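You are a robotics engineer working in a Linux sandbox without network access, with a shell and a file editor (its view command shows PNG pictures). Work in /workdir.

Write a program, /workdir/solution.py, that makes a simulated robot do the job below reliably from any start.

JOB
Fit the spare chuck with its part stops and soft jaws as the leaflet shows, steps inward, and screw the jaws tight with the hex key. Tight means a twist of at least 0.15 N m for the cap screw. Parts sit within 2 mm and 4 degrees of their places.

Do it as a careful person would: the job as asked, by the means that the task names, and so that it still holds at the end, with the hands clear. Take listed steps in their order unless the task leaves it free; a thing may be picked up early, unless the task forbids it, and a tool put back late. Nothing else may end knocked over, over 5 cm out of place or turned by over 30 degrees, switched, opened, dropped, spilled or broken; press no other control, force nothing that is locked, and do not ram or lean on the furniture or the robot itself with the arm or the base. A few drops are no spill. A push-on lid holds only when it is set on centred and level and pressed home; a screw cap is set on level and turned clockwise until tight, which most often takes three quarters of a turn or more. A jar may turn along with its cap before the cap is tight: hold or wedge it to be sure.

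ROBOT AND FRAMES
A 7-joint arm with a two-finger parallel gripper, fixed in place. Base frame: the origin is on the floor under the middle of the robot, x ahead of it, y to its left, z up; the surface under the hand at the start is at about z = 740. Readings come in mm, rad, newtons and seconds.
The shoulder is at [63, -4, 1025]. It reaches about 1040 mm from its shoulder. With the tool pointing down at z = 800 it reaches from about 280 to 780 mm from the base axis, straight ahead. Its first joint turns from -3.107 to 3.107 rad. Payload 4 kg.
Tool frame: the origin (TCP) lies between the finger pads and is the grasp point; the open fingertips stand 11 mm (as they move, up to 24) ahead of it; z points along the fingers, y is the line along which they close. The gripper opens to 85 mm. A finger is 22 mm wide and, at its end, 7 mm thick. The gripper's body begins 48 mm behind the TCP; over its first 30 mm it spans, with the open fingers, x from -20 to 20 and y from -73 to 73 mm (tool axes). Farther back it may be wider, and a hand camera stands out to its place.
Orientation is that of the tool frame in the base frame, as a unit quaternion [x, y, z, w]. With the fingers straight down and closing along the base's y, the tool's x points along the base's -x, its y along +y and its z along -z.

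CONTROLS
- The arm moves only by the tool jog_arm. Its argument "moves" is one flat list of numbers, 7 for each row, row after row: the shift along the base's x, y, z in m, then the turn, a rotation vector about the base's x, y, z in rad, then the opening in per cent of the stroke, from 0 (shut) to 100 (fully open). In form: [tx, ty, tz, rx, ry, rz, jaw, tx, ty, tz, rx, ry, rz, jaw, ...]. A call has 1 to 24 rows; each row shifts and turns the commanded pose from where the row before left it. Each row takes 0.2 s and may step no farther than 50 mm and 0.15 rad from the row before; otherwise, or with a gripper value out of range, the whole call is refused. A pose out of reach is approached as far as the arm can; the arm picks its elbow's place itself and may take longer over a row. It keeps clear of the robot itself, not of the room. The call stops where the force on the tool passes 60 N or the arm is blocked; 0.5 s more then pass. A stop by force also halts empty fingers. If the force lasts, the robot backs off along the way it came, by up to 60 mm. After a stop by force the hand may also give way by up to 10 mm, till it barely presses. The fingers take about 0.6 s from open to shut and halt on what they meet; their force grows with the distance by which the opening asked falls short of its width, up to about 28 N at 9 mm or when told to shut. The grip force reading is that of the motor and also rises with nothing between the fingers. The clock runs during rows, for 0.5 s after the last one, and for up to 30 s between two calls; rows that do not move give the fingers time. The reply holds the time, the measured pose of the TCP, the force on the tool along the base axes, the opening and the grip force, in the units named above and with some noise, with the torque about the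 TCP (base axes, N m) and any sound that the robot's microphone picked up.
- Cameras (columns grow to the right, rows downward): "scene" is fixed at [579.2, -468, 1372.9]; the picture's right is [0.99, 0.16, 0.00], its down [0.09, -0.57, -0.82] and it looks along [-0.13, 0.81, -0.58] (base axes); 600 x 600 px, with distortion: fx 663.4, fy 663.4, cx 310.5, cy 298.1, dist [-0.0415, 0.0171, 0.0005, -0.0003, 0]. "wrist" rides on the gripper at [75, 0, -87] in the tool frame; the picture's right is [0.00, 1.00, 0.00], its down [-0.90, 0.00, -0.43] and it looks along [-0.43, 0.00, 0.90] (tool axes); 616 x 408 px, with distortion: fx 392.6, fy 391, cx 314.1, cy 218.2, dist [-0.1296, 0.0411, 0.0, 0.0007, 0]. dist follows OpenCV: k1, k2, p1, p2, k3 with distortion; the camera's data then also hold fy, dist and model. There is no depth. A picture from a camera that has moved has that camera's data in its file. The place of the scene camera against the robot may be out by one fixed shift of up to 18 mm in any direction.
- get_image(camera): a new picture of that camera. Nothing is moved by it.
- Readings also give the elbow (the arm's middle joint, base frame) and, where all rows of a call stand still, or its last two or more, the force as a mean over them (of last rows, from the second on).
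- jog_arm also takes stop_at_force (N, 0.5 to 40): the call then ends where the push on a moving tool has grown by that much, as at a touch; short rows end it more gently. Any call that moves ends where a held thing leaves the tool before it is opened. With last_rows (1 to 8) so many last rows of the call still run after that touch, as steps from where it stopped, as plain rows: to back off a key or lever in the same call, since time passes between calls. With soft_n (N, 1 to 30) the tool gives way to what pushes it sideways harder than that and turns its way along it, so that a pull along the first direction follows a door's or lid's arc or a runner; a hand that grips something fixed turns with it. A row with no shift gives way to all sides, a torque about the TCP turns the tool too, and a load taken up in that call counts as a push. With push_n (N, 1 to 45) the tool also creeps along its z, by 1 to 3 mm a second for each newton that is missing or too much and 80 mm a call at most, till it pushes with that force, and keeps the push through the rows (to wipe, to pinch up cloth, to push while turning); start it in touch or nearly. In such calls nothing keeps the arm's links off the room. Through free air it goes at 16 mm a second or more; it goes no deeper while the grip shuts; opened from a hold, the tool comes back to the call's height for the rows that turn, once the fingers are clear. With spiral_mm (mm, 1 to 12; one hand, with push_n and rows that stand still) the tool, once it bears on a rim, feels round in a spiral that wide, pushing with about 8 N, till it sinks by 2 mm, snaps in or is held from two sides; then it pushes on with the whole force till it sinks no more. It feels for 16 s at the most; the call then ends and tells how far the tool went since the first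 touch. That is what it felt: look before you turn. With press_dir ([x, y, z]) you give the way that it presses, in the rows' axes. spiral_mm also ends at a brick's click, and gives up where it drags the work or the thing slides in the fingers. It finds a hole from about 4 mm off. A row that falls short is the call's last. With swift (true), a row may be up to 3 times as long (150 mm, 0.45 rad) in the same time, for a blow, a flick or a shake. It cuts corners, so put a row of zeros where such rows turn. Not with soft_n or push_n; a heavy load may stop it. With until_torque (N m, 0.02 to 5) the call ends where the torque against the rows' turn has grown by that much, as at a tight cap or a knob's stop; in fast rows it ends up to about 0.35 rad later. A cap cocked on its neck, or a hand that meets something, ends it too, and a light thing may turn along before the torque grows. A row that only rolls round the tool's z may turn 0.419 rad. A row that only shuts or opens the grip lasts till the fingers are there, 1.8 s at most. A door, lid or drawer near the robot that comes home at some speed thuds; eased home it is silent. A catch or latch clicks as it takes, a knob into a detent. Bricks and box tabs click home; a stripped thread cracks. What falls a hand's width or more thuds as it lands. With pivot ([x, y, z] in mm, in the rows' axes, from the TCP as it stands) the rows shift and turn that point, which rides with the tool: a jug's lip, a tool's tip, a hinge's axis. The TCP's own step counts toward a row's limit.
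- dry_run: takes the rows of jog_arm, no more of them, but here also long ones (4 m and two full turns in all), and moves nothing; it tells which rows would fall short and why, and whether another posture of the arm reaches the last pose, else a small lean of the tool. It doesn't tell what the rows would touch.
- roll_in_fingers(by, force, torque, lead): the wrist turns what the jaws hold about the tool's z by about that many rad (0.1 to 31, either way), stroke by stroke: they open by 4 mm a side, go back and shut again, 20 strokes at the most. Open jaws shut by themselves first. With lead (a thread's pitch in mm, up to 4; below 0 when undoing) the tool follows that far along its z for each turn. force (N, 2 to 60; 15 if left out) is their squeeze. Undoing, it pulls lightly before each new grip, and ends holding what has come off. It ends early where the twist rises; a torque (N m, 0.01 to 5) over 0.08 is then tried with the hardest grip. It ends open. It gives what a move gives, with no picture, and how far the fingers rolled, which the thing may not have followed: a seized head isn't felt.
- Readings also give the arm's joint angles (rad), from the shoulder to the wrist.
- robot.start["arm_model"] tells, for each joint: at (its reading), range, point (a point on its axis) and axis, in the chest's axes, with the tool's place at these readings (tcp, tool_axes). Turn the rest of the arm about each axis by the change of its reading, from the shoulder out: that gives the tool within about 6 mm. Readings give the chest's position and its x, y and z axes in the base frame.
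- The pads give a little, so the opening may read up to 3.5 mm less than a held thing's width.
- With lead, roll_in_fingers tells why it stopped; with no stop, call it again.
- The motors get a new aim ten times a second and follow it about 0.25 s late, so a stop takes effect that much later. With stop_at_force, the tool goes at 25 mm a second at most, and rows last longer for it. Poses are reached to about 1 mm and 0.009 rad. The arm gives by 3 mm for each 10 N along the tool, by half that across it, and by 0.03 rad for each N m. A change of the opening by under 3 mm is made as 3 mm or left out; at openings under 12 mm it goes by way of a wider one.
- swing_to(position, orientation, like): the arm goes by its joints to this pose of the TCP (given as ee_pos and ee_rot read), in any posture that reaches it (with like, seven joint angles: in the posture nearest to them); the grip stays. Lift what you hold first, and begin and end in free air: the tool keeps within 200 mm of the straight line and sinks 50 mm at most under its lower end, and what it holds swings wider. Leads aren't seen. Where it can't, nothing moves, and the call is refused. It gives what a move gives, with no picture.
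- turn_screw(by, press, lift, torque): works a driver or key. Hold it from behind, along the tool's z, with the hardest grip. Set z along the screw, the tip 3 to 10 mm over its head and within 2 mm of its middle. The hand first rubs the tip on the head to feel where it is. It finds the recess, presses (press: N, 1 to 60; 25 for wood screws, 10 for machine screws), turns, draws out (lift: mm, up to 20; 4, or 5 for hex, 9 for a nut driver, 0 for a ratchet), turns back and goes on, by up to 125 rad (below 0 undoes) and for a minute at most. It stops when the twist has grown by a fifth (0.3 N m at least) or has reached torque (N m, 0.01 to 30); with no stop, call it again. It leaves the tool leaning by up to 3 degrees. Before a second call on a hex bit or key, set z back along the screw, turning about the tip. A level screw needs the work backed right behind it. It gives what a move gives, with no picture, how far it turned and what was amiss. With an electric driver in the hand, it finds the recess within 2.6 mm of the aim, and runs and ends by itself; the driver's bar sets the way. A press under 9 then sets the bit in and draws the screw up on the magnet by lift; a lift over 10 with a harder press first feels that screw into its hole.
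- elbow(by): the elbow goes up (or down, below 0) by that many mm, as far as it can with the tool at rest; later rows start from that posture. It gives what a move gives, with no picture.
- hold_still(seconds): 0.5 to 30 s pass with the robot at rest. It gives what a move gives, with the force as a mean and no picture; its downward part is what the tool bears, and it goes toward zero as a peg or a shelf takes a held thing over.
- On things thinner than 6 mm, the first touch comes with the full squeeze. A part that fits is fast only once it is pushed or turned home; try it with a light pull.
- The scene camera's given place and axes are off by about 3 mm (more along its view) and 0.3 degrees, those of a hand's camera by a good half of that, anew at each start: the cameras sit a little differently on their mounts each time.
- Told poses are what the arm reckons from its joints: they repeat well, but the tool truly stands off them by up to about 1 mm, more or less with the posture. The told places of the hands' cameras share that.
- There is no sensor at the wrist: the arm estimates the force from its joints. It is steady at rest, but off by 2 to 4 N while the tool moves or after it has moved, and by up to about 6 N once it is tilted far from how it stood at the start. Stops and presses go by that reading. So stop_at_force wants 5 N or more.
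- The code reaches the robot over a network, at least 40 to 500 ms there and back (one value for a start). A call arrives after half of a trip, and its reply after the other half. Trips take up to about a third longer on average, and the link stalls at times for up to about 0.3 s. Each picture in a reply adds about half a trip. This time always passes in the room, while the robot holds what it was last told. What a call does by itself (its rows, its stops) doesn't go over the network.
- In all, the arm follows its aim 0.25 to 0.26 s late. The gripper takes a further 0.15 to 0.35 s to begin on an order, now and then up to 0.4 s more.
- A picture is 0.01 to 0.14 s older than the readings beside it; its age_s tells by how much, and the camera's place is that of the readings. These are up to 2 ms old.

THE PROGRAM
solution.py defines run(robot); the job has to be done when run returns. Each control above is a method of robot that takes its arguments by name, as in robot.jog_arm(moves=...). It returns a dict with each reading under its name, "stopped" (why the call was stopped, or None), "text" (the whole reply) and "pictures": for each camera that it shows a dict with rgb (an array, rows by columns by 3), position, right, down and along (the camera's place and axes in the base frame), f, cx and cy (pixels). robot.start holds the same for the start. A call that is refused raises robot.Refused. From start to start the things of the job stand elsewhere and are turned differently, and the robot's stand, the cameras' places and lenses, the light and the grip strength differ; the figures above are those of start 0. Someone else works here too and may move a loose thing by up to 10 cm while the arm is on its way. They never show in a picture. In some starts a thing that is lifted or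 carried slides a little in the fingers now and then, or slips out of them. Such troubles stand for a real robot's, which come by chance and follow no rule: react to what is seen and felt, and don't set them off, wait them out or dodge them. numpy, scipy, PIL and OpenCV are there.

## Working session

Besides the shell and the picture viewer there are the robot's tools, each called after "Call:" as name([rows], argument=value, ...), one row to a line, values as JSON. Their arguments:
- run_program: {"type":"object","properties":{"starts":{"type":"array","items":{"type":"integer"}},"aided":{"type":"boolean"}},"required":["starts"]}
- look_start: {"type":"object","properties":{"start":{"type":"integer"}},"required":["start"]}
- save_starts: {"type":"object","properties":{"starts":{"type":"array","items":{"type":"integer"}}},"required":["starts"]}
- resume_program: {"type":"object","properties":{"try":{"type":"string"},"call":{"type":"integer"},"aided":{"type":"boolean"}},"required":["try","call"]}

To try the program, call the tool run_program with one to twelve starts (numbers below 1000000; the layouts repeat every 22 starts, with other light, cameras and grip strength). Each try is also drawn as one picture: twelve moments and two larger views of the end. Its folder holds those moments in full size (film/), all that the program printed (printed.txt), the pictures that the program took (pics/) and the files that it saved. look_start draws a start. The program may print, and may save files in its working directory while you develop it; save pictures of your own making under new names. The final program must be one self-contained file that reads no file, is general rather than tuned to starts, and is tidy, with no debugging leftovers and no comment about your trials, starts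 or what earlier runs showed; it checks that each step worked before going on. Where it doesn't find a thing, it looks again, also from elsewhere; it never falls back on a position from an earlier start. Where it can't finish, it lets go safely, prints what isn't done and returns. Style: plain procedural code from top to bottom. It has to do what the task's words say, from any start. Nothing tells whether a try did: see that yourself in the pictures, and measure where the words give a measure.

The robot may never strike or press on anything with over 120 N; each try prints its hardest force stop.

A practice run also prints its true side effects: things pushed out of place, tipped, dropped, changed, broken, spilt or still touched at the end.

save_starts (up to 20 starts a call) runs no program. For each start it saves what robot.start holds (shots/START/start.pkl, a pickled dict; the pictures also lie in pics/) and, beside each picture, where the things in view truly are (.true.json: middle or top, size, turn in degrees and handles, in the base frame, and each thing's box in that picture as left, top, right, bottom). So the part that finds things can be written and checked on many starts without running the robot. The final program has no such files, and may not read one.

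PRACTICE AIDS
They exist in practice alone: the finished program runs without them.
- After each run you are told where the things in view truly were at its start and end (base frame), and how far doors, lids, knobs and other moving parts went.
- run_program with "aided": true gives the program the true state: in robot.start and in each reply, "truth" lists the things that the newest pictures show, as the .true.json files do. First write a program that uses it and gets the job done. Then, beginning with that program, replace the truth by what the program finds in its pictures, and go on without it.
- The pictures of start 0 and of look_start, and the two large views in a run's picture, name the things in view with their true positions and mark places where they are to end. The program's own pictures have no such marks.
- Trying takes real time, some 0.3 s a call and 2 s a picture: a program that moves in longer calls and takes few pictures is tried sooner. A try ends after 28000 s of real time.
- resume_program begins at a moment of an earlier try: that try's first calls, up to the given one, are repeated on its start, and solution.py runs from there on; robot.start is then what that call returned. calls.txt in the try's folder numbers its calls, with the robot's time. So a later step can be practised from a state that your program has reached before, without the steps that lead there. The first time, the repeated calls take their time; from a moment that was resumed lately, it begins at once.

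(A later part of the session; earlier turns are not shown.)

View /workdir/tmp/a.png

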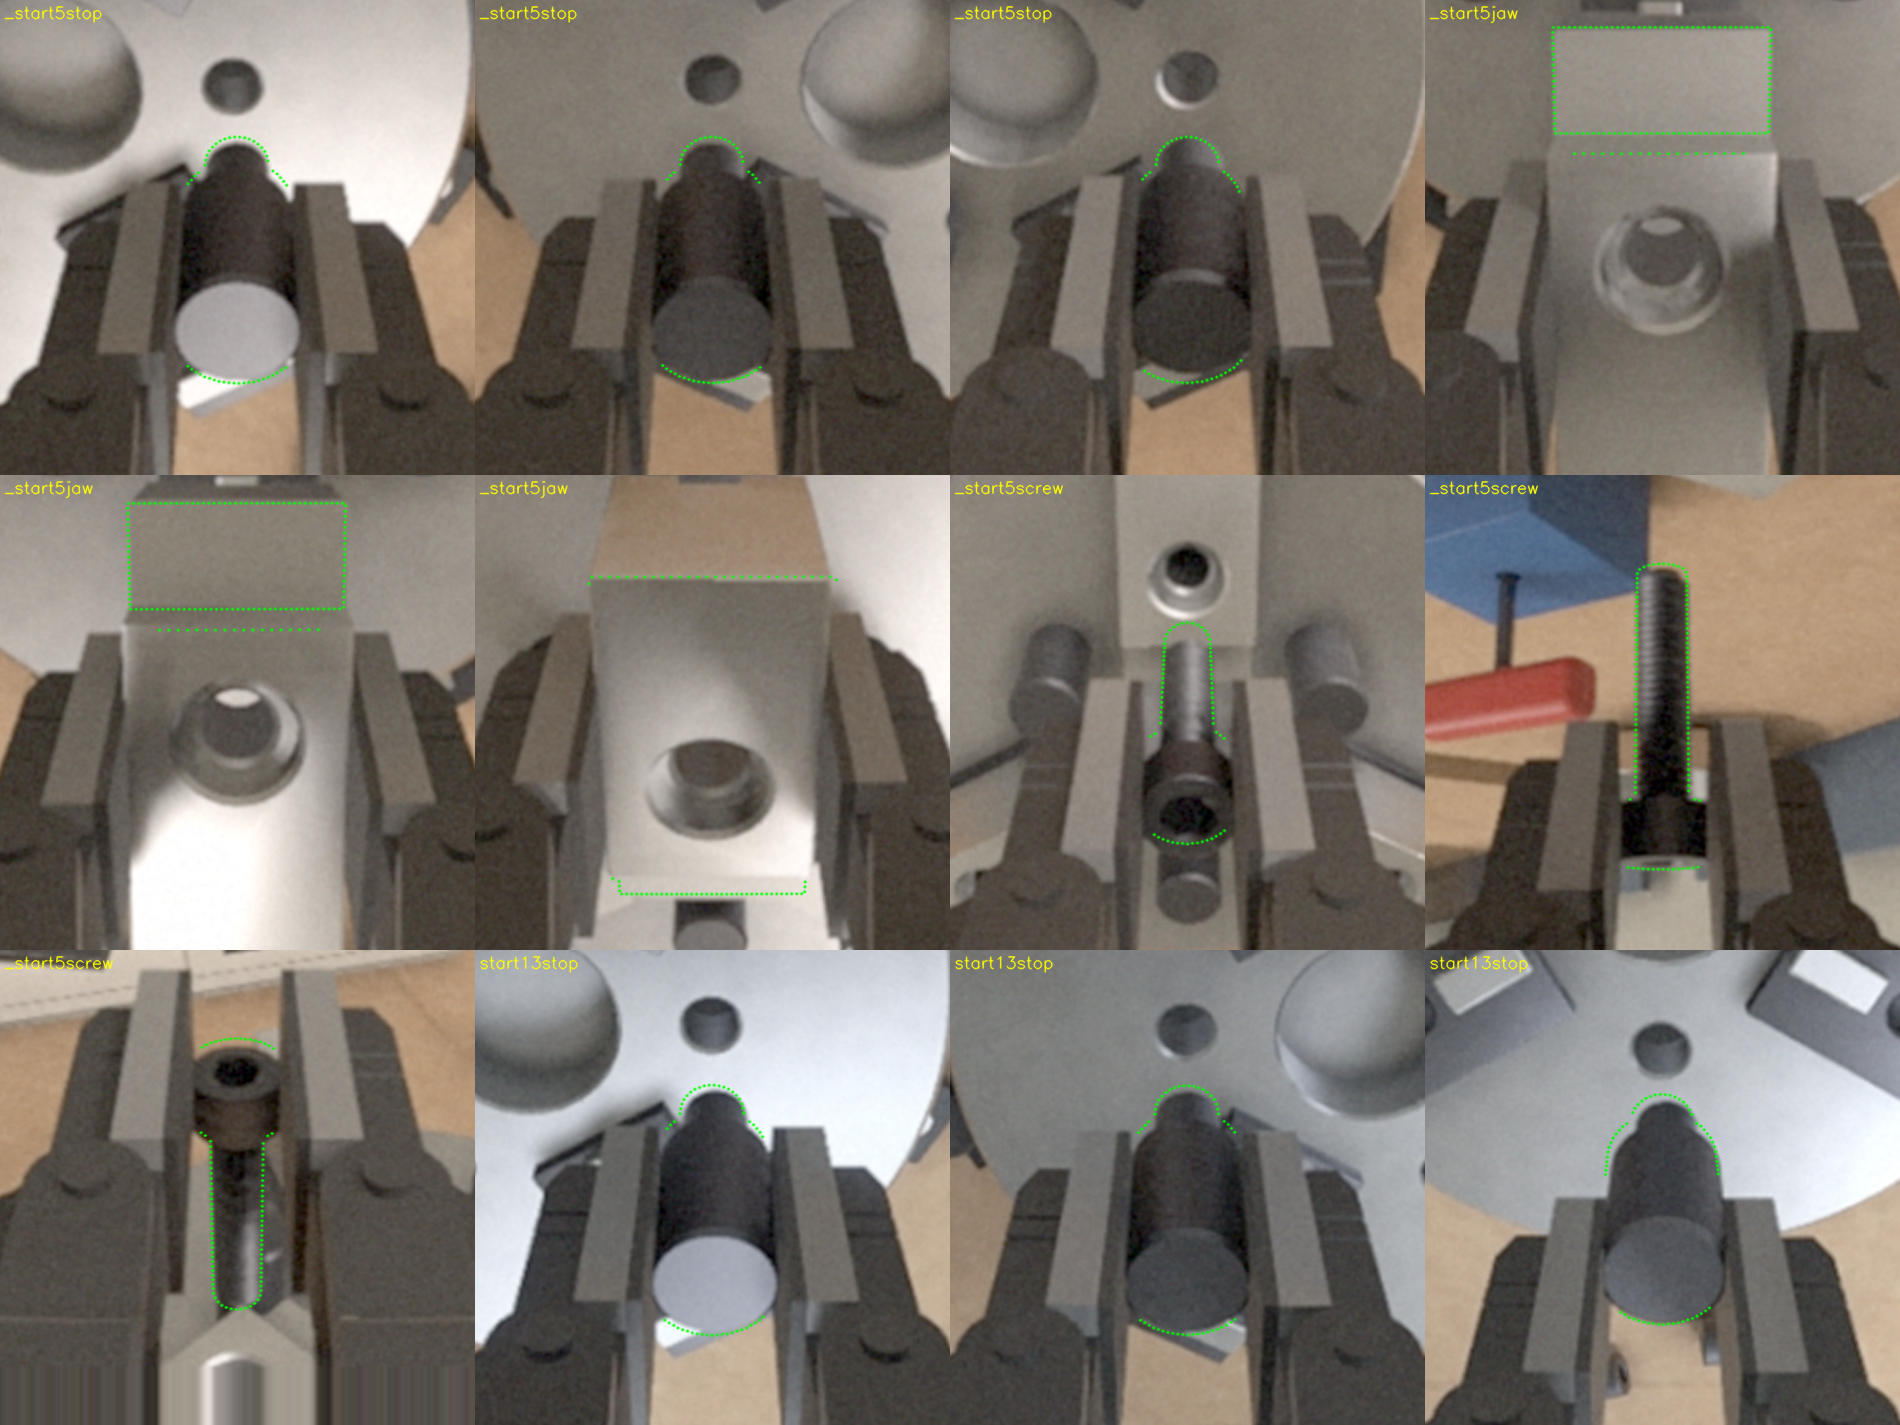

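```bash
cd /workdir; ls dev tmp runs | head -120; wc -l dev/*; cat dev/p0_head.py dev/p1_geometry.py
```

```text
dev:
base.py
kin0.py
p0_head.py
p1_geometry.py
p2_vision.py
p3_find.py
p4_arm.py
p5_survey.py
p6_plan.py
p7_handle.py
vis.py
z_debug.py

runs:
002_start1
004_start0
005_start0
006_start0
007_start13
007_start2
008_start0
008_start1
008_start10
008_start11
008_start15
008_start17
008_start18
008_start3
008_start5
008_start8
009_start22
010_start22
011_start22
012_start22
013_start22
014_start1
014_start8
015_start0
015_start1
015_start10
015_start2
015_start3
015_start4
015_start5
015_start6
015_start7
015_start8
015_start9
016_start11
016_start12
016_start13
016_start14
016_start15
016_start16
016_start17
016_start18
016_start19
016_start20
016_start21
017_start0
017_start13
017_start5

tmp:
a.png
b.png
ba.pkl
ba.py
c.png
cal.pkl
col.py
lib.py
m_scene0.png
m_scene1.png
m_scene2.png
m_scene3.png
m_wrist0.png
m_wrist1.png
m_wrist2.png
m_wrist3.png
mont.py
o1.txt
o2.txt
replay.py
rp
show.py
t1.py
t10.py
t11.py
t12.py
t13.py
t14.py
t15.py
t16.py
t17.py
t2.py
t3.py
t4.py
t5.py
t6.py
t7.py
t8.py
t9.py
x1.py
x2.py
   56 dev/base.py
   27 dev/kin0.py
   12 dev/p0_head.py
  184 dev/p1_geometry.py
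  318 dev/p2_vision.py
  158 dev/p3_find.py
  200 dev/p4_arm.py
   72 dev/p5_survey.py
  168 dev/p6_plan.py
  188 dev/p7_handle.py
   31 dev/vis.py
   45 dev/z_debug.py
 1459 total
"""Fit the spare chuck: part stops, soft jaws (steps inward), cap screws, then tighten with the hex key.

Lengths are in mm and angles in rad. A pose is a 4 x 4 matrix in the base frame. A thing is a dict
with its kind and its pose T. The dict `job` carries the robot and all that is known of the table.
"""
from functools import lru_cache

import cv2
import numpy as np
from scipy.optimize import linear_sum_assignment
from scipy.spatial.transform import Rotation


# ---------------------------------------------------------------- geometry

UP = np.array([0.0, 0.0, 1.0])
FLAT = np.array([1.0, 1.0, 0.0])


def unit(v):
    return v / np.maximum(np.linalg.norm(v, axis=-1, keepdims=True), 1e-9)


def wrap(a):
    return (a + np.pi) % (2 * np.pi) - np.pi


def ramp(x, low, high):
    return np.clip((x - low) / (high - low), 0, 1)


def heading(a):
    return np.array([np.cos(a), np.sin(a), 0.0])


def bearing(v):
    return np.arctan2(v[1], v[0])


def rot_y(a):
    c, s = np.cos(a), np.sin(a)
    return np.array([[c, 0, s], [0, 1.0, 0], [-s, 0, c]])


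def rot_z(a):
    c, s = np.cos(a), np.sin(a)
    return np.array([[c, -s, 0], [s, c, 0], [0, 0, 1.0]])


def rot(vector):
    return cv2.Rodrigues(np.array(vector, float))[0]


def rot_vector(R):
    return Rotation.from_matrix(R).as_rotvec()


def frame(p, R=np.eye(3)):
    T = np.eye(4)
    T[:3, :3], T[:3, 3] = R, p
    return T


def inverse(T):
    return frame(-T[:3, :3].T @ T[:3, 3], T[:3, :3].T)


def apply(T, points):
    return np.asarray(points, float) @ T[:3, :3].T + T[:3, 3]


def shifted(T, by):
    return frame(T[:3, 3] + by, T[:3, :3])


def backed(T, by):
    return shifted(T, -by * T[:3, 2])


def apart(a, b):
    """The level distance between two poses."""
    return np.linalg.norm(a[:2, 3] - b[:2, 3])


def apart_in_space(a, b):
    return np.linalg.norm(a[:3, 3] - b[:3, 3])


def hand_axes(yaw, lean=0.0):
    """The tool pointing down with its x along yaw, its tip then swung toward that way by lean."""
    return rot_z(yaw) @ np.diag([1.0, -1.0, -1.0]) @ rot_y(lean)


def adjust(misses, spread, noise, start=0.0):
    """Robust least squares for small corrections that are expected within spread of zero."""
    spread = np.array(spread, float)
    x = start / spread
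    slope = (np.array([misses(x * spread + step) for step in 0.01 * np.diag(spread)]) - misses(x * spread)).T * 100
    for _ in range(4):
        miss = misses(x * spread)
        weight = 0.15 / (noise ** 2 + miss ** 2)
        x -= np.linalg.solve(slope.T @ (weight[:, None] * slope) + np.eye(len(x)), slope.T @ (weight * miss) + x)
    return x * spread


# ---------------------------------------------------------------- shapes

# A shape's parts are (form, middle x y z, half size x y z). Stops, screws and the key have their
# origin at the tip, a jaw has its step toward -x, the chuck has its origin on its face.
BOX, ROD, ROUNDED = range(3)
SHAPES = {
    'stop': [(ROD, 0, 0, 6.5, 4.9, 4.9, 6.5), (ROD, 0, 0, 27, 8, 8, 14)],
    'screw': [(ROD, 0, 0, 17.5, 3.7, 3.7, 17.5), (ROD, 0, 0, 39, 6.5, 6.5, 4)],
    'jaw': [(BOX, -21.5, 0, 10, 6.5, 13, 10), (BOX, 6.5, 0, 15, 21.5, 13, 15)],
    'key': [(ROD, 0, 0, 39.5, 3.2, 3.2, 39.5), (ROUNDED, 0, 0, 87, 35, 8, 8)],
    'key block': [(BOX, 0, 0, 23, 36, 36, 23)],
    'stop block': [(BOX, 0, 0, 11, 66, 20, 11)],
    'screw block': [(BOX, 0, 0, 13, 66, 20, 13)],
    'chuck': [(ROD, 0, 0, -24.5, 80, 80, 24.5), (BOX, 0, 0, -55, 85, 85, 6), (BOX, 0, 0, -54, 12, 108, 7)],
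    'master jaw': [(BOX, 52.5, 0, 2.5, 26.5, 15, 2.5), (BOX, 35.5, 0, 7, 8.2, 3.7, 1.5), (BOX, 70, 0, 7, 3.7, 14, 1.5)],
    'leaflet': [(BOX, 50, 0, 152, 50, 212, 152)],
    'wall': [(BOX, 100, 0, 500, 100, 1500, 500)],
}
CHUCK_HEIGHT = 61.0
THIRDS = [frame([0, 0, 0], rot_z(k * 2 * np.pi / 3)) for k in range(3)]


@lru_cache(maxsize=None)
def corners(part):
    """Points whose convex hull is that part."""
    turns = np.arange(24) * np.pi / 12
    ring = np.c_[np.cos(turns), np.sin(turns)] if part[0] == ROD else np.array([[1, 1], [-1, 1], [-1, -1], [1, -1]])
    ends = np.vstack([np.c_[ring, np.full(len(ring), z)] for z in (-1, 1)])
    inset = 4 - 4 * unit(np.array(list(np.ndindex(3, 3, 3)))[1:]) if part[0] == ROUNDED else np.zeros((1, 3))
    return (ends[:, None] * (part[4:] - inset)).reshape(-1, 3) + part[1:4]


def all_corners(kind):
    return np.vstack([corners(part) for part in SHAPES[kind]])


def middle(thing):
    points = all_corners(thing['kind'])
    return apply(thing['T'], (points.min(0) + points.max(0)) / 2)


def solids(things):
    """The boxes and cylinders of these things, stacked for distance()."""
    poses = np.array([t['T'] @ frame(part[1:4]) for t in things for part in SHAPES[t['kind']]]).reshape(-1, 4, 4)
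    parts = np.array([part for t in things for part in SHAPES[t['kind']]], float).reshape(-1, 7)
    return poses, parts[:, 0] == ROD, parts[:, 4:]


def distance(solid, points):
    """Each point's distance from the nearest solid, negative inside, 40 at the most."""
    poses, is_round, half = solid
    points = np.ascontiguousarray(points.T)
    extent = (np.abs(poses[:, :3, :3]) @ half[:, :, None])[..., 0]
    near = (np.maximum(points.min(1) - poses[:, :3, 3], poses[:, :3, 3] - points.max(1)) - extent).max(1) < 40
    nearest = np.full(points.shape[1], 40.0)
    for T, rod, (a, b, c) in zip(poses[near], is_round[near], half[near]):
        x, y, z = np.abs(T[:3, :3].T @ (points - T[:3, 3:]))
        x, y, z = (np.sqrt(x * x + y * y) - a, -np.inf, z - c) if rod else (x - a, y - b, z - c)
        outside = np.sqrt(np.maximum(x, 0) ** 2 + np.maximum(y, 0) ** 2 + np.maximum(z, 0) ** 2)
        nearest = np.minimum(nearest, outside + np.minimum(np.maximum(np.maximum(x, y), z), 0))
    return nearest


@lru_cache(maxsize=None)
def skin(part, spacing):
    """Points all over the surface of a box or cylinder."""
    half = np.array(part[4:], float)
    grid = np.meshgrid(*[np.linspace(-1, 1, int(2 * h / spacing) + 2) for h in half])
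    points = np.stack(grid, -1).reshape(-1, 3)
    points = points[np.abs(points).max(1) > 0.999]
    if part[0] == ROD:
        points[:, :2] = unit(points[:, :2]) * np.abs(points[:, :2]).max(1, keepdims=True)
    return points * half + part[1:4]


def finger_tip(opening):
    """How far the fingertips stand ahead of the TCP."""
    return np.sqrt(57.15 ** 2 - (opening / 2 - 5.8) ** 2) - 32.85


def finger_parts(opening):
    """The fingers and their links as boxes in the tool frame."""
    tip = finger_tip(opening)
    # half width, from and to outward of the pad's face, from and to behind the tip
    boxes = [(11, 0, 7.6, 0, 38), (9, 7.5, 14.5, 9, 39), (12, 14, 22, 31, 44), (14, 14, 33, 42, 70 + tip), (19.5, 1, 14, 38, 70 + tip)]
    return [(BOX, 0, side * (opening + y0 + y1) / 2, tip - (z0 + z1) / 2, x, (y1 - y0) / 2, (z1 - z0) / 2)
            for side in (1, -1) for x, y0, y1, z0, z1 in boxes]


HAND_BODY = [(BOX, 0, 0, -68, 22, 48, 22), (ROD, 0, 0, -115, 44, 44, 35), (ROD, 0, 0, -255, 52, 52, 105),
             (BOX, -43, 0, -97, 14, 19, 26), (BOX, 79, 0, -94, 22, 17, 19), (BOX, 50, 0, -145, 35, 51, 38)]
```

```bash
cd /workdir; cat dev/p2_vision.py dev/p3_find.py
```

```text
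# ---------------------------------------------------------------- pictures

MOUNT = frame([75, 0, -87], np.array([[0, -0.9023, -0.4311], [1, 0, 0], [0, -0.4311, 0.9023]]))
LAYER_SCALE = 4096
# For each colour: the layers in which its outline is sought, with the weights of a rise and a fall outward.
CONTRASTS = {'black': [('grey', 1, 0.8)], 'bright': [('tan', 1, 0), ('grey', 0.3, 0.6)],
             'red': [('unred', 1, 0)], 'blue': [('tan', 1, 0)]}
COLOURS = {'stop': ('black', 'black'), 'screw': ('black', 'black'), 'jaw': ('bright', 'bright'), 'key': ('black', 'red'),
           'key block': ('blue',), 'stop block': ('blue',), 'screw block': ('blue',)}


def project(pic, points, pose=None):
    pose = pic['pose'] if pose is None else pose
    q = (points - pose[:3, 3]) @ pose[:3, :3]
    depth = np.maximum(q[..., 2], 1.0)
    x, y = np.clip(q[..., 0] / depth, -3, 3), np.clip(q[..., 1] / depth, -3, 3)
    k1, k2, p1, p2, k3 = pic['dist']
    r2 = np.minimum(x * x + y * y, 1.5)
    bend = 1 + r2 * (k1 + r2 * (k2 + r2 * k3))
    bent = [x * bend + 2 * p1 * x * y + p2 * (r2 + 2 * x * x), y * bend + p1 * (r2 + 2 * y * y) + 2 * p2 * x * y]
    return np.stack(bent, -1) * pic['focus'] + pic['centre']


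def sample(layer, uv):
    if uv.size == 0:
        return np.zeros(uv.shape[:-1])
    grid = uv.astype(np.float32).reshape(len(uv), -1, 2)
    return cv2.remap(layer, grid, None, cv2.INTER_LINEAR).reshape(uv.shape[:-1]) / np.float32(LAYER_SCALE)


def blur(layer, sigma):
    return cv2.GaussianBlur(layer, (0, 0), sigma)


def paint_hull(layer, uv, value):
    cv2.fillConvexPoly(layer, cv2.convexHull(np.round(uv * 16).astype(np.int32)), value, shift=4)


def develop(shot, trim=np.eye(4), opening=None):
    """A camera's picture with its pose and lens, and colour layers measured against the bare table."""
    u, _, vt = np.linalg.svd(np.c_[shot['right'], shot['down'], shot['along']])
    told = frame(shot['position'], u @ vt)
    pic = {'told': told, 'pose': told @ trim, 'focus': np.array([shot['f'], shot.get('fy', shot['f'])]),
           'centre': np.array([shot['cx'], shot['cy']]), 'dist': shot.get('dist', [0] * 5)}
    rgb = np.asarray(shot['rgb'], np.float32)
    clear = np.zeros(rgb.shape[:2], np.float32)
    clear[3:-3, 3:-3] = 1
    if opening is not None:
        for part in finger_parts(opening):
            paint_hull(clear, project(pic, corners(part), MOUNT @ trim), 0)
        clear = cv2.erode(clear, np.ones((7, 7)))
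    soft = blur(rgb, 0.7)
    logs, light = np.log(soft + 6), np.log(soft.mean(2) + 6)
    warm, rosy = logs[..., 0] - logs[..., 2], logs[..., 0] - logs[..., 1]
    wood = (warm > 0.3) & (warm < 0.9) & (rosy > 0.08) & (rosy < 0.45) & (light > 4)
    usual = [np.median(a[wood]) for a in (light, warm, rosy)] if wood.sum() > 2000 else [4.95, 0.5, 0.22]
    shade, warm, rosy = light - usual[0], warm - usual[1], rosy - usual[2]
    level = np.exp(usual[0])
    cold, dark = ramp(-warm, 0.15, 0.33), ramp(-shade, 0.65, 1.05)
    blue, red = ramp(-warm, 0.8, 1.05), ramp(rosy, 0.25, 0.5)
    plain = (1 - blue) * (1 - red)
    layers = {'open': clear, 'shade': shade, 'warm': warm, 'grey': rgb.mean(2) / level, 'blue': blue, 'red': red,
              'tan': (soft[..., 0] * np.exp(-usual[1]) - soft[..., 2]) / level * 1.5,
              'unred': (soft[..., 1] - soft[..., 0] * np.exp(-usual[2])) / level,
              'wood': (1 - cold) * (1 - dark) * plain * clear,
              'black': np.maximum(cold, dark) * plain * ramp(-shade, -0.1, 0.3) * clear,
              'bright': cold * plain * ramp(shade, -0.7, -0.35),
              'handle': cv2.dilate(blur(red, 1.0), np.ones((3, 3)))}
    return dict(pic, **{name: (layer * LAYER_SCALE).astype(np.int16) for name, layer in layers.items()})


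def trace(pic, contrasts, uv, normals, reach):
    """The steepest step along each normal within reach pixels: its offset and its height."""
    steps = np.arange(-reach - 1, reach + 1.01, 0.5)
    line = uv[:, None] + steps[:, None] * normals[:, None]
    side = (normals @ [[0, 1], [-1, 0]])[:, None]
    rise = 0
    for layer, up, down in contrasts:
        profile = sum(sample(pic[layer], line + k * side) for k in (-1, 0, 1)) / 3
        change = profile[:, 2:] - profile[:, :-2]
        rise = rise + np.maximum(up * change, -down * change)
    k = (rise * (1 - 0.4 * (steps[1:-1] / reach) ** 2))[:, 1:-1].argmax(1) + 1
    before, peak, after = (rise[np.arange(len(k)), k + i] for i in (-1, 0, 1))
    between = np.clip(0.25 * (before - after) / np.minimum(before - 2 * peak + after, -1e-6), -0.5, 0.5)
    return steps[k + 1] + between, peak


def in_sight(pic, points, solid):
    """Which points lie in the picture, with neither a finger nor one of these solids before them."""
    if len(points) == 0:
        return np.zeros(0, bool)
    ways = unit(pic['pose'][:3, 3] - points)[:, None] * np.r_[4:40:4, 40:110:9][:, None] + points[:, None]
    blocked = distance(solid, ways.reshape(-1, 3)).reshape(len(points), -1).min(1) < 0.8
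    return (sample(pic['open'], project(pic, points)) > 0.99) & ~blocked


def outline(pic, thing):
    """For each part, points on the thing's outline (of a box: on its upper face) and their outward normals."""
    hulls = []
    for part in SHAPES[thing['kind']]:
        points = apply(thing['T'], corners(part))
        if part[0] == BOX:
            points = points[np.argsort(points[:, 2])[4:]]
        uv = project(pic, points)
        order = cv2.convexHull(uv.astype(np.float32), clockwise=False, returnPoints=False).ravel()
        sides = np.roll(uv[order], -1, 0) - uv[order]
        hulls.append((points[order], uv[order], np.linalg.norm(sides, axis=1), unit(sides) @ [[0, -1], [1, 0]]))
    found = []
    for i, (points, uv, lengths, normals) in enumerate(hulls):
        ends = np.cumsum(lengths)
        along = np.arange(1.0, ends[-1], max(2.0, ends[-1] / 120))
        k = np.searchsorted(ends, along)
        back = ((ends[k] - along) / lengths[k])[:, None]
        spots = points[k] * back + np.roll(points, -1, 0)[k] * (1 - back)
        keep = np.full(len(spots), True)
        for _, other, _, outward in hulls[:i] + hulls[i + 1:]:
            keep &= ((project(pic, spots)[:, None] - other) * outward).sum(2).max(1) > 1.0
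        found.append((spots[keep], normals[k][keep]))
    return found


def edges(pic, thing, solid, reach):
    """A thing's visible edge points and what the picture shows at them."""
    if thing['kind'] == 'chuck':
        return chuck_marks(pic, thing['T'], solid, reach)
    rows, total = [], 0
    for (points, normals), colour in zip(outline(pic, thing), COLOURS[thing['kind']]):
        seen = in_sight(pic, points, solid)
        if colour != 'red':
            seen &= sample(pic['handle'], project(pic, points)) < 0.5
        points, normals, total = points[seen], normals[seen], total + len(seen)
        uv = project(pic, points)
        offset, rise = trace(pic, CONTRASTS[colour], uv, normals, reach)
        rows.append((points, normals, uv + offset[:, None] * normals, offset, rise, sample(pic[colour], uv - 2.5 * normals)))
    mark = dict(zip(('points', 'normals', 'uv', 'offset', 'rise', 'filled'), map(np.concatenate, zip(*rows))))
    return dict(mark, pic=pic, share=len(mark['points']) / max(total, 1))


def edge_misses(mark, points, pose=None):
    good = mark['rise'] > 0.035
    return ((project(mark['pic'], points[good], pose) - mark['uv'][good]) * mark['normals'][good]).sum(1)


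def fit(thing, pics, solid, spread, reaches, axes=None):
    """The thing moved onto its edges in the pictures. spread: how far it may shift and turn in the frame axes."""
    axes = frame(middle(thing)) if axes is None else axes
    first, change = thing['T'], np.zeros(6)

    def pose(x):
        return axes @ frame(x[:3], rot(x[3:])) @ inverse(axes) @ first

    for reach in reaches:
        marks = [edges(pic, thing, solid, reach) for pic in pics]
        undo = inverse(thing['T'])

        def misses(x):
            return np.concatenate([edge_misses(mark, apply(pose(x) @ undo, mark['points'])) for mark in marks])

        change = adjust(misses, np.array(spread) + 1e-6, max(reach / 5, 0.5), change)
        thing = dict(thing, T=pose(change))
    return thing


def agreement(thing, pics, solid):
    """How well the pictures show the thing there (0 to 1), and how many whole views of it they add up to."""
    marks = [edges(pic, thing, solid, 3) for pic in pics]
    offset, rise, filled = (np.concatenate([m[name] for m in marks]) for name in ('offset', 'rise', 'filled'))
    if len(offset) == 0:
        return 0.0, 0.0
    hits = ramp(rise, 0.02, 0.06) * ramp(-np.abs(offset), -2.0, -0.8)
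    return float(hits.mean() * ramp(filled.mean(), 0.2, 0.75)), sum(mark['share'] for mark in marks)


# ---------------------------------------------------------------- the chuck and the hand camera

def plan_grid(pic, area, z):
    """Where the cells of a level map at height z lie in the picture. area: x0, y0, cell size, columns, rows."""
    x0, y0, cell, columns, rows = area
    x, y = np.meshgrid(*[start + cell * np.arange(n, dtype=np.float32) for start, n in ((x0, columns), (y0, rows))])
    points = np.dstack([x, y, np.full(x.shape, z)]).astype(np.float32)
    return project(pic, points, pic['pose'].astype(np.float32)).astype(np.float32)


def peaks(score_at, turns, area, least, radius, most):
    """The best local maxima over the maps that score_at gives for these turns, as (score, x, y, turn)."""
    x0, y0, cell, columns, rows = area
    best, which = np.zeros((2, rows, columns), np.float32)
    for turn in turns:
        score = score_at(turn)
        which[score > best] = turn
        best = np.maximum(best, score)
    top = (best >= cv2.dilate(best, np.ones((2 * int(radius / cell) + 1,) * 2))) & (best > least)
    return sorted(((best[j, i], x0 + i * cell, y0 + j * cell, float(which[j, i])) for j, i in np.argwhere(top)),
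                  reverse=True)[:most]


def chuck_guesses(pic, z):
    """Poses at which the picture shows something like a bright face with three dark bars, the best first."""
    area = (-600.0, -1000.0, 2.5, 680, 800)
    uv = plan_grid(pic, area, z)
    seen = sample(pic['open'], uv) > 0.99
    if not seen.any():
        return []
    view = sample(pic['shade'], uv)
    view[~seen] = view[seen].mean()
    x, y = np.meshgrid(*[np.arange(-31, 32) * 2.5] * 2)
    ring = ((np.hypot(x, y) < 74) & (np.hypot(x, y) > 20)).astype(np.float32)
    ring /= ring.sum()
    contrast = np.sqrt(np.maximum(cv2.filter2D(view ** 2, -1, ring) - cv2.filter2D(view, -1, ring) ** 2, 0) + 0.01)

    def score_at(turn):
        face = np.ones(x.shape)
        for a in turn + np.arange(3) * 2 * np.pi / 3:
            u, w = x * np.cos(a) + y * np.sin(a), np.abs(y * np.cos(a) - x * np.sin(a))
            face[((u > 26) & (w < 14.5)) | (np.hypot(u + 35, w) < 5)] = 0
            face[((u > 27) & (u < 44) & (w < 4)) | ((u > 66) & (w < 14))] = 0.6
        face -= (face * ring).sum()
        return cv2.filter2D(view, -1, face * ring / np.sqrt((face ** 2 * ring).sum())) / contrast * seen

    return [frame([px, py, z], rot_z(turn))
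            for _, px, py, turn in peaks(score_at, np.radians(np.arange(0, 120, 6)), area, 0.35, 75, 4)]


def straight(a, b, outward, count, sign):
    """Edge model rows: point, direction along, direction outward, and whether outside is brighter."""
    share = (np.arange(count)[:, None] + 0.5) / count
    rest = np.r_[unit(np.subtract(b, a, dtype=float)), outward, sign]
    return np.c_[np.array(a) * (1 - share) + np.array(b) * share, np.tile(rest, (count, 1))]


def rectangle(x0, x1, y, z, counts, sign):
    return np.vstack([straight([x0 + 1.5, s * y, z], [x1 - 1.5, s * y, z], [0, s, 0], counts[0], sign) for s in (1, -1)]
                     + [straight([x, 1.5 - y, z], [x, y - 1.5, z], [s, 0, 0], counts[1], sign)
                        for x, s in ((x0, -1), (x1, 1))])


def arc(x, radius, z, turns, sign):
    out = np.c_[np.cos(turns), np.sin(turns), 0 * turns]
    return np.c_[out * radius + [x, 0, z], np.cross(UP, out), out, np.full(len(turns), sign)]


def chuck_edges():
    master = rectangle(26, 79, 15, 5.06, (16, 8), 1)
    third = np.vstack([arc(0, 80.1, -1.2, np.radians(np.linspace(20, 100, 24)), -1),
                       arc(-35.06, 5.26, -0.5, np.arange(12) * np.pi / 6, 1), master[master[:, 0] < 66],
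                       rectangle(27.4, 43.75, 3.73, 8.5, (7, 3), -1), rectangle(66.4, 73.85, 13.8, 8.5, (3, 12), -1)])
    return np.vstack([np.c_[third[:, :9] @ np.kron(np.eye(3), T[:3, :3].T), third[:, 9]] for T in THIRDS])


def open_finger_edges():
    x, tip, y, outer = 9.6, 9.6, 41.9, 50.2
    return np.vstack([row for s in (1, -1) for row in (
        straight([-8, s * y, tip], [8, s * y, tip], [0, 0, 1], 10, 1),
        straight([-x, s * y, tip - 3], [-x, s * y, tip - 25], [-1, 0, 0], 12, 1),
        straight([x, s * (y + 1.5), tip], [x, s * (outer - 1.5), tip], [0, 0, 1], 5, 1),
        straight([x, s * outer, tip - 2], [x, s * outer, tip - 9], [0, s, 0], 5, 1))])


def model_marks(pic, model, T, reach, pose=None):
    """What the picture shows at the rows of an edge model that stands at T."""
    points = apply(T, model[:, :3])
    uv = project(pic, points, pose)
    along, outward = (project(pic, points + 0.2 * model[:, k:k + 3] @ T[:3, :3].T, pose) - uv for k in (3, 6))
    normals = unit(along) @ [[0, 1], [-1, 0]]
    normals *= np.sign((normals * outward).sum(1) * model[:, 9])[:, None]
    offset, rise = trace(pic, [('grey', 1, 0)], uv, normals, reach)
    return {'pic': pic, 'points': points, 'normals': normals, 'uv': uv + offset[:, None] * normals,
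            'offset': offset, 'rise': rise, 'filled': np.ones(len(uv)), 'share': min(len(uv) / 100, 1)}


def chuck_marks(pic, chuck, solid, reach):
    """The chuck's edges whose side walls are hidden from the camera, and the rims of its holes."""
    model = chuck_edges()
    away = ((apply(inverse(chuck), pic['pose'][:3, 3]) - model[:, :3]) * model[:, 6:9]).sum(1) < 0
    usable = (away | (model[:, 2] == -0.5)) & in_sight(pic, apply(chuck, model[:, :3]), solid)
    return model_marks(pic, model[usable], chuck, reach)


def calibrate(chuck, trim, pics, reaches):
    """The chuck's pose and the hand camera's offset on its mount that best suit these pictures,
    which were taken with the fingers wide open."""
    for reach in reaches:
        for pic in pics:
            pic['pose'] = pic['told'] @ trim
        faces = [chuck_marks(pic, chuck, solids([]), reach) for pic in pics]
        fingers = [model_marks(pic, open_finger_edges(), np.eye(4), max(reach, 4), MOUNT @ trim) for pic in pics]
        start = np.r_[0, 0, 0, 0, trim[:3, 3], rot_vector(trim[:3, :3])]

        def poses(x):
            return chuck @ frame(x[:3], rot_z(x[3])), frame(x[4:7], rot(x[7:]))

        def misses(x):
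            T, offset = poses(x)
            motion = T @ inverse(chuck)
            return np.concatenate([edge_misses(m, apply(motion, m['points']), m['pic']['told'] @ offset) for m in faces]
                                  + [edge_misses(m, m['points'], MOUNT @ offset) for m in fingers])

        chuck, trim = poses(adjust(misses, [20, 20, 10, 0.1] + [1.5] * 3 + [0.002] * 3, max(reach / 4, 0.6), start))
    for pic in pics:
        pic['pose'] = pic['told'] @ trim
    return chuck, trim


def chuck_agreement(pic, chuck):
    mark = chuck_marks(pic, chuck, solids([]), 3)
    return ((mark['rise'] > 0.05) & (np.abs(mark['offset']) < 1.2)).sum() / max(len(mark['rise']), 100)


def square_to_plate(chuck, pics):
    """The chuck's pose turned by thirds so that its y runs through the lugs of its black plate."""
    spots = [(x, y, -49) for x in (-76, 76) for y in (-76, 76)] + [(x, y, -52) for x in (-8, 8) for y in (-102, 102)]

    def blackness(T):
        return sum(sample(pic['black'], project(pic, apply(T, spots))).sum() for pic in pics)

    return max((chuck @ third for third in THIRDS), key=blackness)


# ---------------------------------------------------------------- finding the things on the table

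LYING = {'stop': rot_y(np.pi / 2), 'screw': rot_y(np.radians(85.0)), 'key': rot_y(np.radians(86.5)) @ rot_z(np.pi / 2)}
ON_SIDE = rot([np.pi / 2, 0, 0])
# How each kind may rest: its turn, and the heights above the table of what it may rest on.
RESTS = {
    'key block': [(np.eye(3), [0])], 'stop block': [(np.eye(3), [0])], 'screw block': [(np.eye(3), [0])],
    'key': [(np.eye(3), [6])],
    'jaw': [(np.eye(3), [0, 12])],
    'stop': [(np.eye(3), [0, 9, 12]), (LYING['stop'], [0, 12])],
    'screw': [(np.eye(3), [0, 6, 12]), (LYING['screw'], [0, 12])],
}
BLOCKS = ['key block', 'stop block', 'screw block']
COUNTS = {'key block': 1, 'stop block': 1, 'screw block': 1, 'key': 1, 'jaw': 3, 'stop': 3, 'screw': 3}


def resting(kind, turn, spot):
    """A thing turned so, with its middle over the spot and its lowest point at the spot's height."""
    points = all_corners(kind) @ turn.T
    centre = (points.min(0) + points.max(0)) / 2
    return {'kind': kind, 'T': frame(spot - [centre[0], centre[1], points[:, 2].min()], turn)}


def area_round(points, margin, cell):
    low, high = np.min(points, 0)[:2] - margin, np.max(points, 0)[:2] + margin
    return (low[0], low[1], cell) + tuple(int(n) + 1 for n in (high - low) / cell)


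def edge_field(layers, floor):
    """Edge directions as doubled angles (complex), with a length near 1 on any clear edge."""
    slopes = [cv2.Scharr(a, -1, 1, 0) / 32 + 1j * cv2.Scharr(a, -1, 0, 1) / 32 for a in layers]
    return sum(g * g for g in slopes) / (sum(np.abs(g) ** 2 for g in slopes) + floor ** 2)


def plan_maps(pics, area, z, filling, known):
    """Edges and filling of the level plane at height z as the pictures show them on average."""
    field, filled, count = 0, 0, 0
    for pic in pics:
        clear = pic['open'].copy()
        for thing in known:
            for part in SHAPES[thing['kind']]:
                points = apply(thing['T'], corners(part))
                if points[:, 2].max() > z + 2 and thing['kind'] != 'leaflet':
                    paint_hull(clear, project(pic, np.maximum(points, [-np.inf, -np.inf, z])), 0)
        uv = plan_grid(pic, area, z)
        seen = (sample(clear, uv) > 0.99).astype(np.float32)
        field = field + seen * edge_field([sample(pic['shade'], uv), 1.3 * sample(pic['warm'], uv)], 0.05)
        filled, count = filled + seen * sample(pic[filling], uv), count + seen
    return field / np.maximum(count, 1.3), filled / np.maximum(count, 1.3)


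def stencil(thing, cell, size):
    """A thing seen from straight above, on a small map centred on the origin."""
    mask = np.zeros((4 * size, 4 * size), np.float32)
    for part in SHAPES[thing['kind']]:
        paint_hull(mask, apply(thing['T'], corners(part))[:, :2] * 4 / cell + 2 * size - 0.5, 1)
    return cv2.resize(mask, (size, size), interpolation=cv2.INTER_AREA)


def guesses(kind, turn, floor, pics, area, known):
    """Poses at which the pictures show something with the top view of this kind, resting so."""
    points = apply(resting(kind, turn, floor * UP)['T'], all_corners(kind))
    lying = kind in LYING and abs(turn[2, 2]) < 0.5
    field, filled = plan_maps(pics, area, points[:, 2].mean() if lying else points[:, 2].max(), COLOURS[kind][-1], known)
    size = 2 * int(np.hypot(*points[:, :2].T).max() / area[2]) + 7

    def score_at(yaw):
        mask = stencil(resting(kind, rot_z(yaw) @ turn, floor * UP), area[2], size)
        rim = edge_field([blur(mask, 0.7)], 0.3)
        edged = cv2.filter2D(field.real, -1, rim.real) + cv2.filter2D(field.imag, -1, rim.imag)
        return np.maximum(edged, 0) / np.abs(rim).sum() * cv2.filter2D(filled, -1, mask / mask.sum())

    yaws = np.arange(36 if lying else 1 if kind in ('stop', 'screw') else 18) * np.pi / 18
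    return [resting(kind, rot_z(yaw + flip) @ turn, np.array([x, y, floor]))
            for _, x, y, yaw in peaks(score_at, yaws, area, 0.13, 8, 2 * COUNTS[kind] + 2)
            for flip in ([0, np.pi] if kind == 'jaw' else [0])]


def clash(thing, solid):
    """How deep a thing reaches into the solids, leaving out the half that may stand in a hole."""
    points = np.vstack([skin(part, 6) for part in SHAPES[thing['kind']]])
    return -distance(solid, apply(thing['T'], points[points[:, 2] > points[:, 2].max() / 2])).min()


def on_table(job, points, margin=0.0):
    return all(cv2.pointPolygonTest(job['table'], (float(p[0]), float(p[1])), True) > margin
               for p in np.reshape(points, (-1, 3)))


def find(job, pics, kinds, area, known, rests=RESTS):
    """The things of these kinds that the pictures show in the area, besides the known ones."""
    solid = solids(known)
    seen = []
    for kind in kinds:
        for turn, floors in rests[kind]:
            for floor in floors:
                for thing in guesses(kind, turn, job['top'] + floor, pics, area, known):
                    foot = middle(thing) * FLAT + (job['top'] + floor) * UP
                    borne = floor == 0 or kind == 'key' or distance(solid, foot[None])[0] < 6
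                    if not borne or not on_table(job, foot) or clash(thing, solid) > 6:
                        continue
                    tilt = 0.03 if kind == 'key' else 0
                    thing = fit(thing, pics, solid, [4, 4, 0, tilt, tilt, 0.15], (6, 4, 3))
                    score, views = agreement(thing, pics, solid)
                    seen.append(dict(thing, score=score * min(1.0, 0.4 + 0.4 * views)))
    found = []
    for thing in sorted(seen, key=lambda t: -t['score']):
        count = sum(other['kind'] == thing['kind'] for other in known + found)
        if thing['score'] > 0.45 and count < COUNTS[thing['kind']] and clash(thing, solids(known + found)) < 2.5:
            found.append(thing)
    return found


def table_outline(pics, chuck, top):
    """The outline of the wooden top that the chuck stands on, as far as the pictures show it."""
    area = x0, y0, cell, _, _ = area_round([chuck[:3, 3]], 800, 5.0)
    grids = [(pic, plan_grid(pic, area, top)) for pic in pics]
    wood = sum(sample(pic['wood'], uv) for pic, uv in grids)
    wood /= np.maximum(sum(sample(pic['open'], uv) for pic, uv in grids), 0.9)
    solid = cv2.morphologyEx((wood > 0.6).astype(np.uint8), cv2.MORPH_OPEN, np.ones((5, 5)))
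    _, labels = cv2.connectedComponents(solid)
    middle_cell = int(800 / cell)
    near = labels[middle_cell - 40:middle_cell + 40, middle_cell - 40:middle_cell + 40]
    cells = np.argwhere(np.isin(labels, near[near > 0]))[:, ::-1]
    return cv2.convexHull((cells * cell + [x0, y0]).astype(np.float32))


def find_leaflet(pics, chuck, top):
    """A list with the leaflet's board, which leans back from a straight lower edge behind the chuck."""
    area = area_round([apply(chuck, [230, 0, 0])], 500, 4.0)
    grids = [(pic, plan_grid(pic, area, top)) for pic in pics]
    wood = np.max([sample(pic['wood'], uv) for pic, uv in grids], 0)
    board = np.max([sample(pic['open'], uv) for pic, uv in grids], 0) * (1 - 2 * wood)
    x, y = np.meshgrid(*[np.arange(-65, 66) * 4.0] * 2)

    def score_at(yaw):
        u, w = x * np.cos(yaw) + y * np.sin(yaw), np.abs(y * np.cos(yaw) - x * np.sin(yaw))
        band = ((np.abs(u) < 20) & (w < 240)) * np.where((u > 0) & (w < 210), 1.0, -1.0)
        score = np.minimum(*[cv2.filter2D(board, -1, band * side / side.sum()) for side in (band > 0, band < 0)])
        return (score + cv2.filter2D(board, -1, band / np.abs(band).sum())) / 2

    yaws = bearing(chuck[:3, 0]) + np.radians(np.arange(-30, 31, 2))
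    poses = [frame([px, py, top], rot_z(yaw) @ rot_y(0.52)) for _, px, py, yaw in peaks(score_at, yaws, area, 0.3, 60, 6)]
    return [{'kind': 'leaflet', 'T': T} for T in poses if 80 < apply(inverse(chuck), T[:3, 3])[0] < 380][:1]


def chuck_things(chuck):
    return [{'kind': 'chuck', 'T': chuck}] + [{'kind': 'master jaw', 'T': chuck @ third} for third in THIRDS]


def find_all(job, pics, known, points, margin):
    """All loose things within the margin of these points: the large ones first, as they hide the small ones."""
    found = []
    for kinds, cell in ((BLOCKS, 3.0), (['key', 'jaw'], 2.0), (['stop', 'screw'], 1.5)):
        found += find(job, pics, kinds, area_round(points, margin, cell), known + found)
    return found
```

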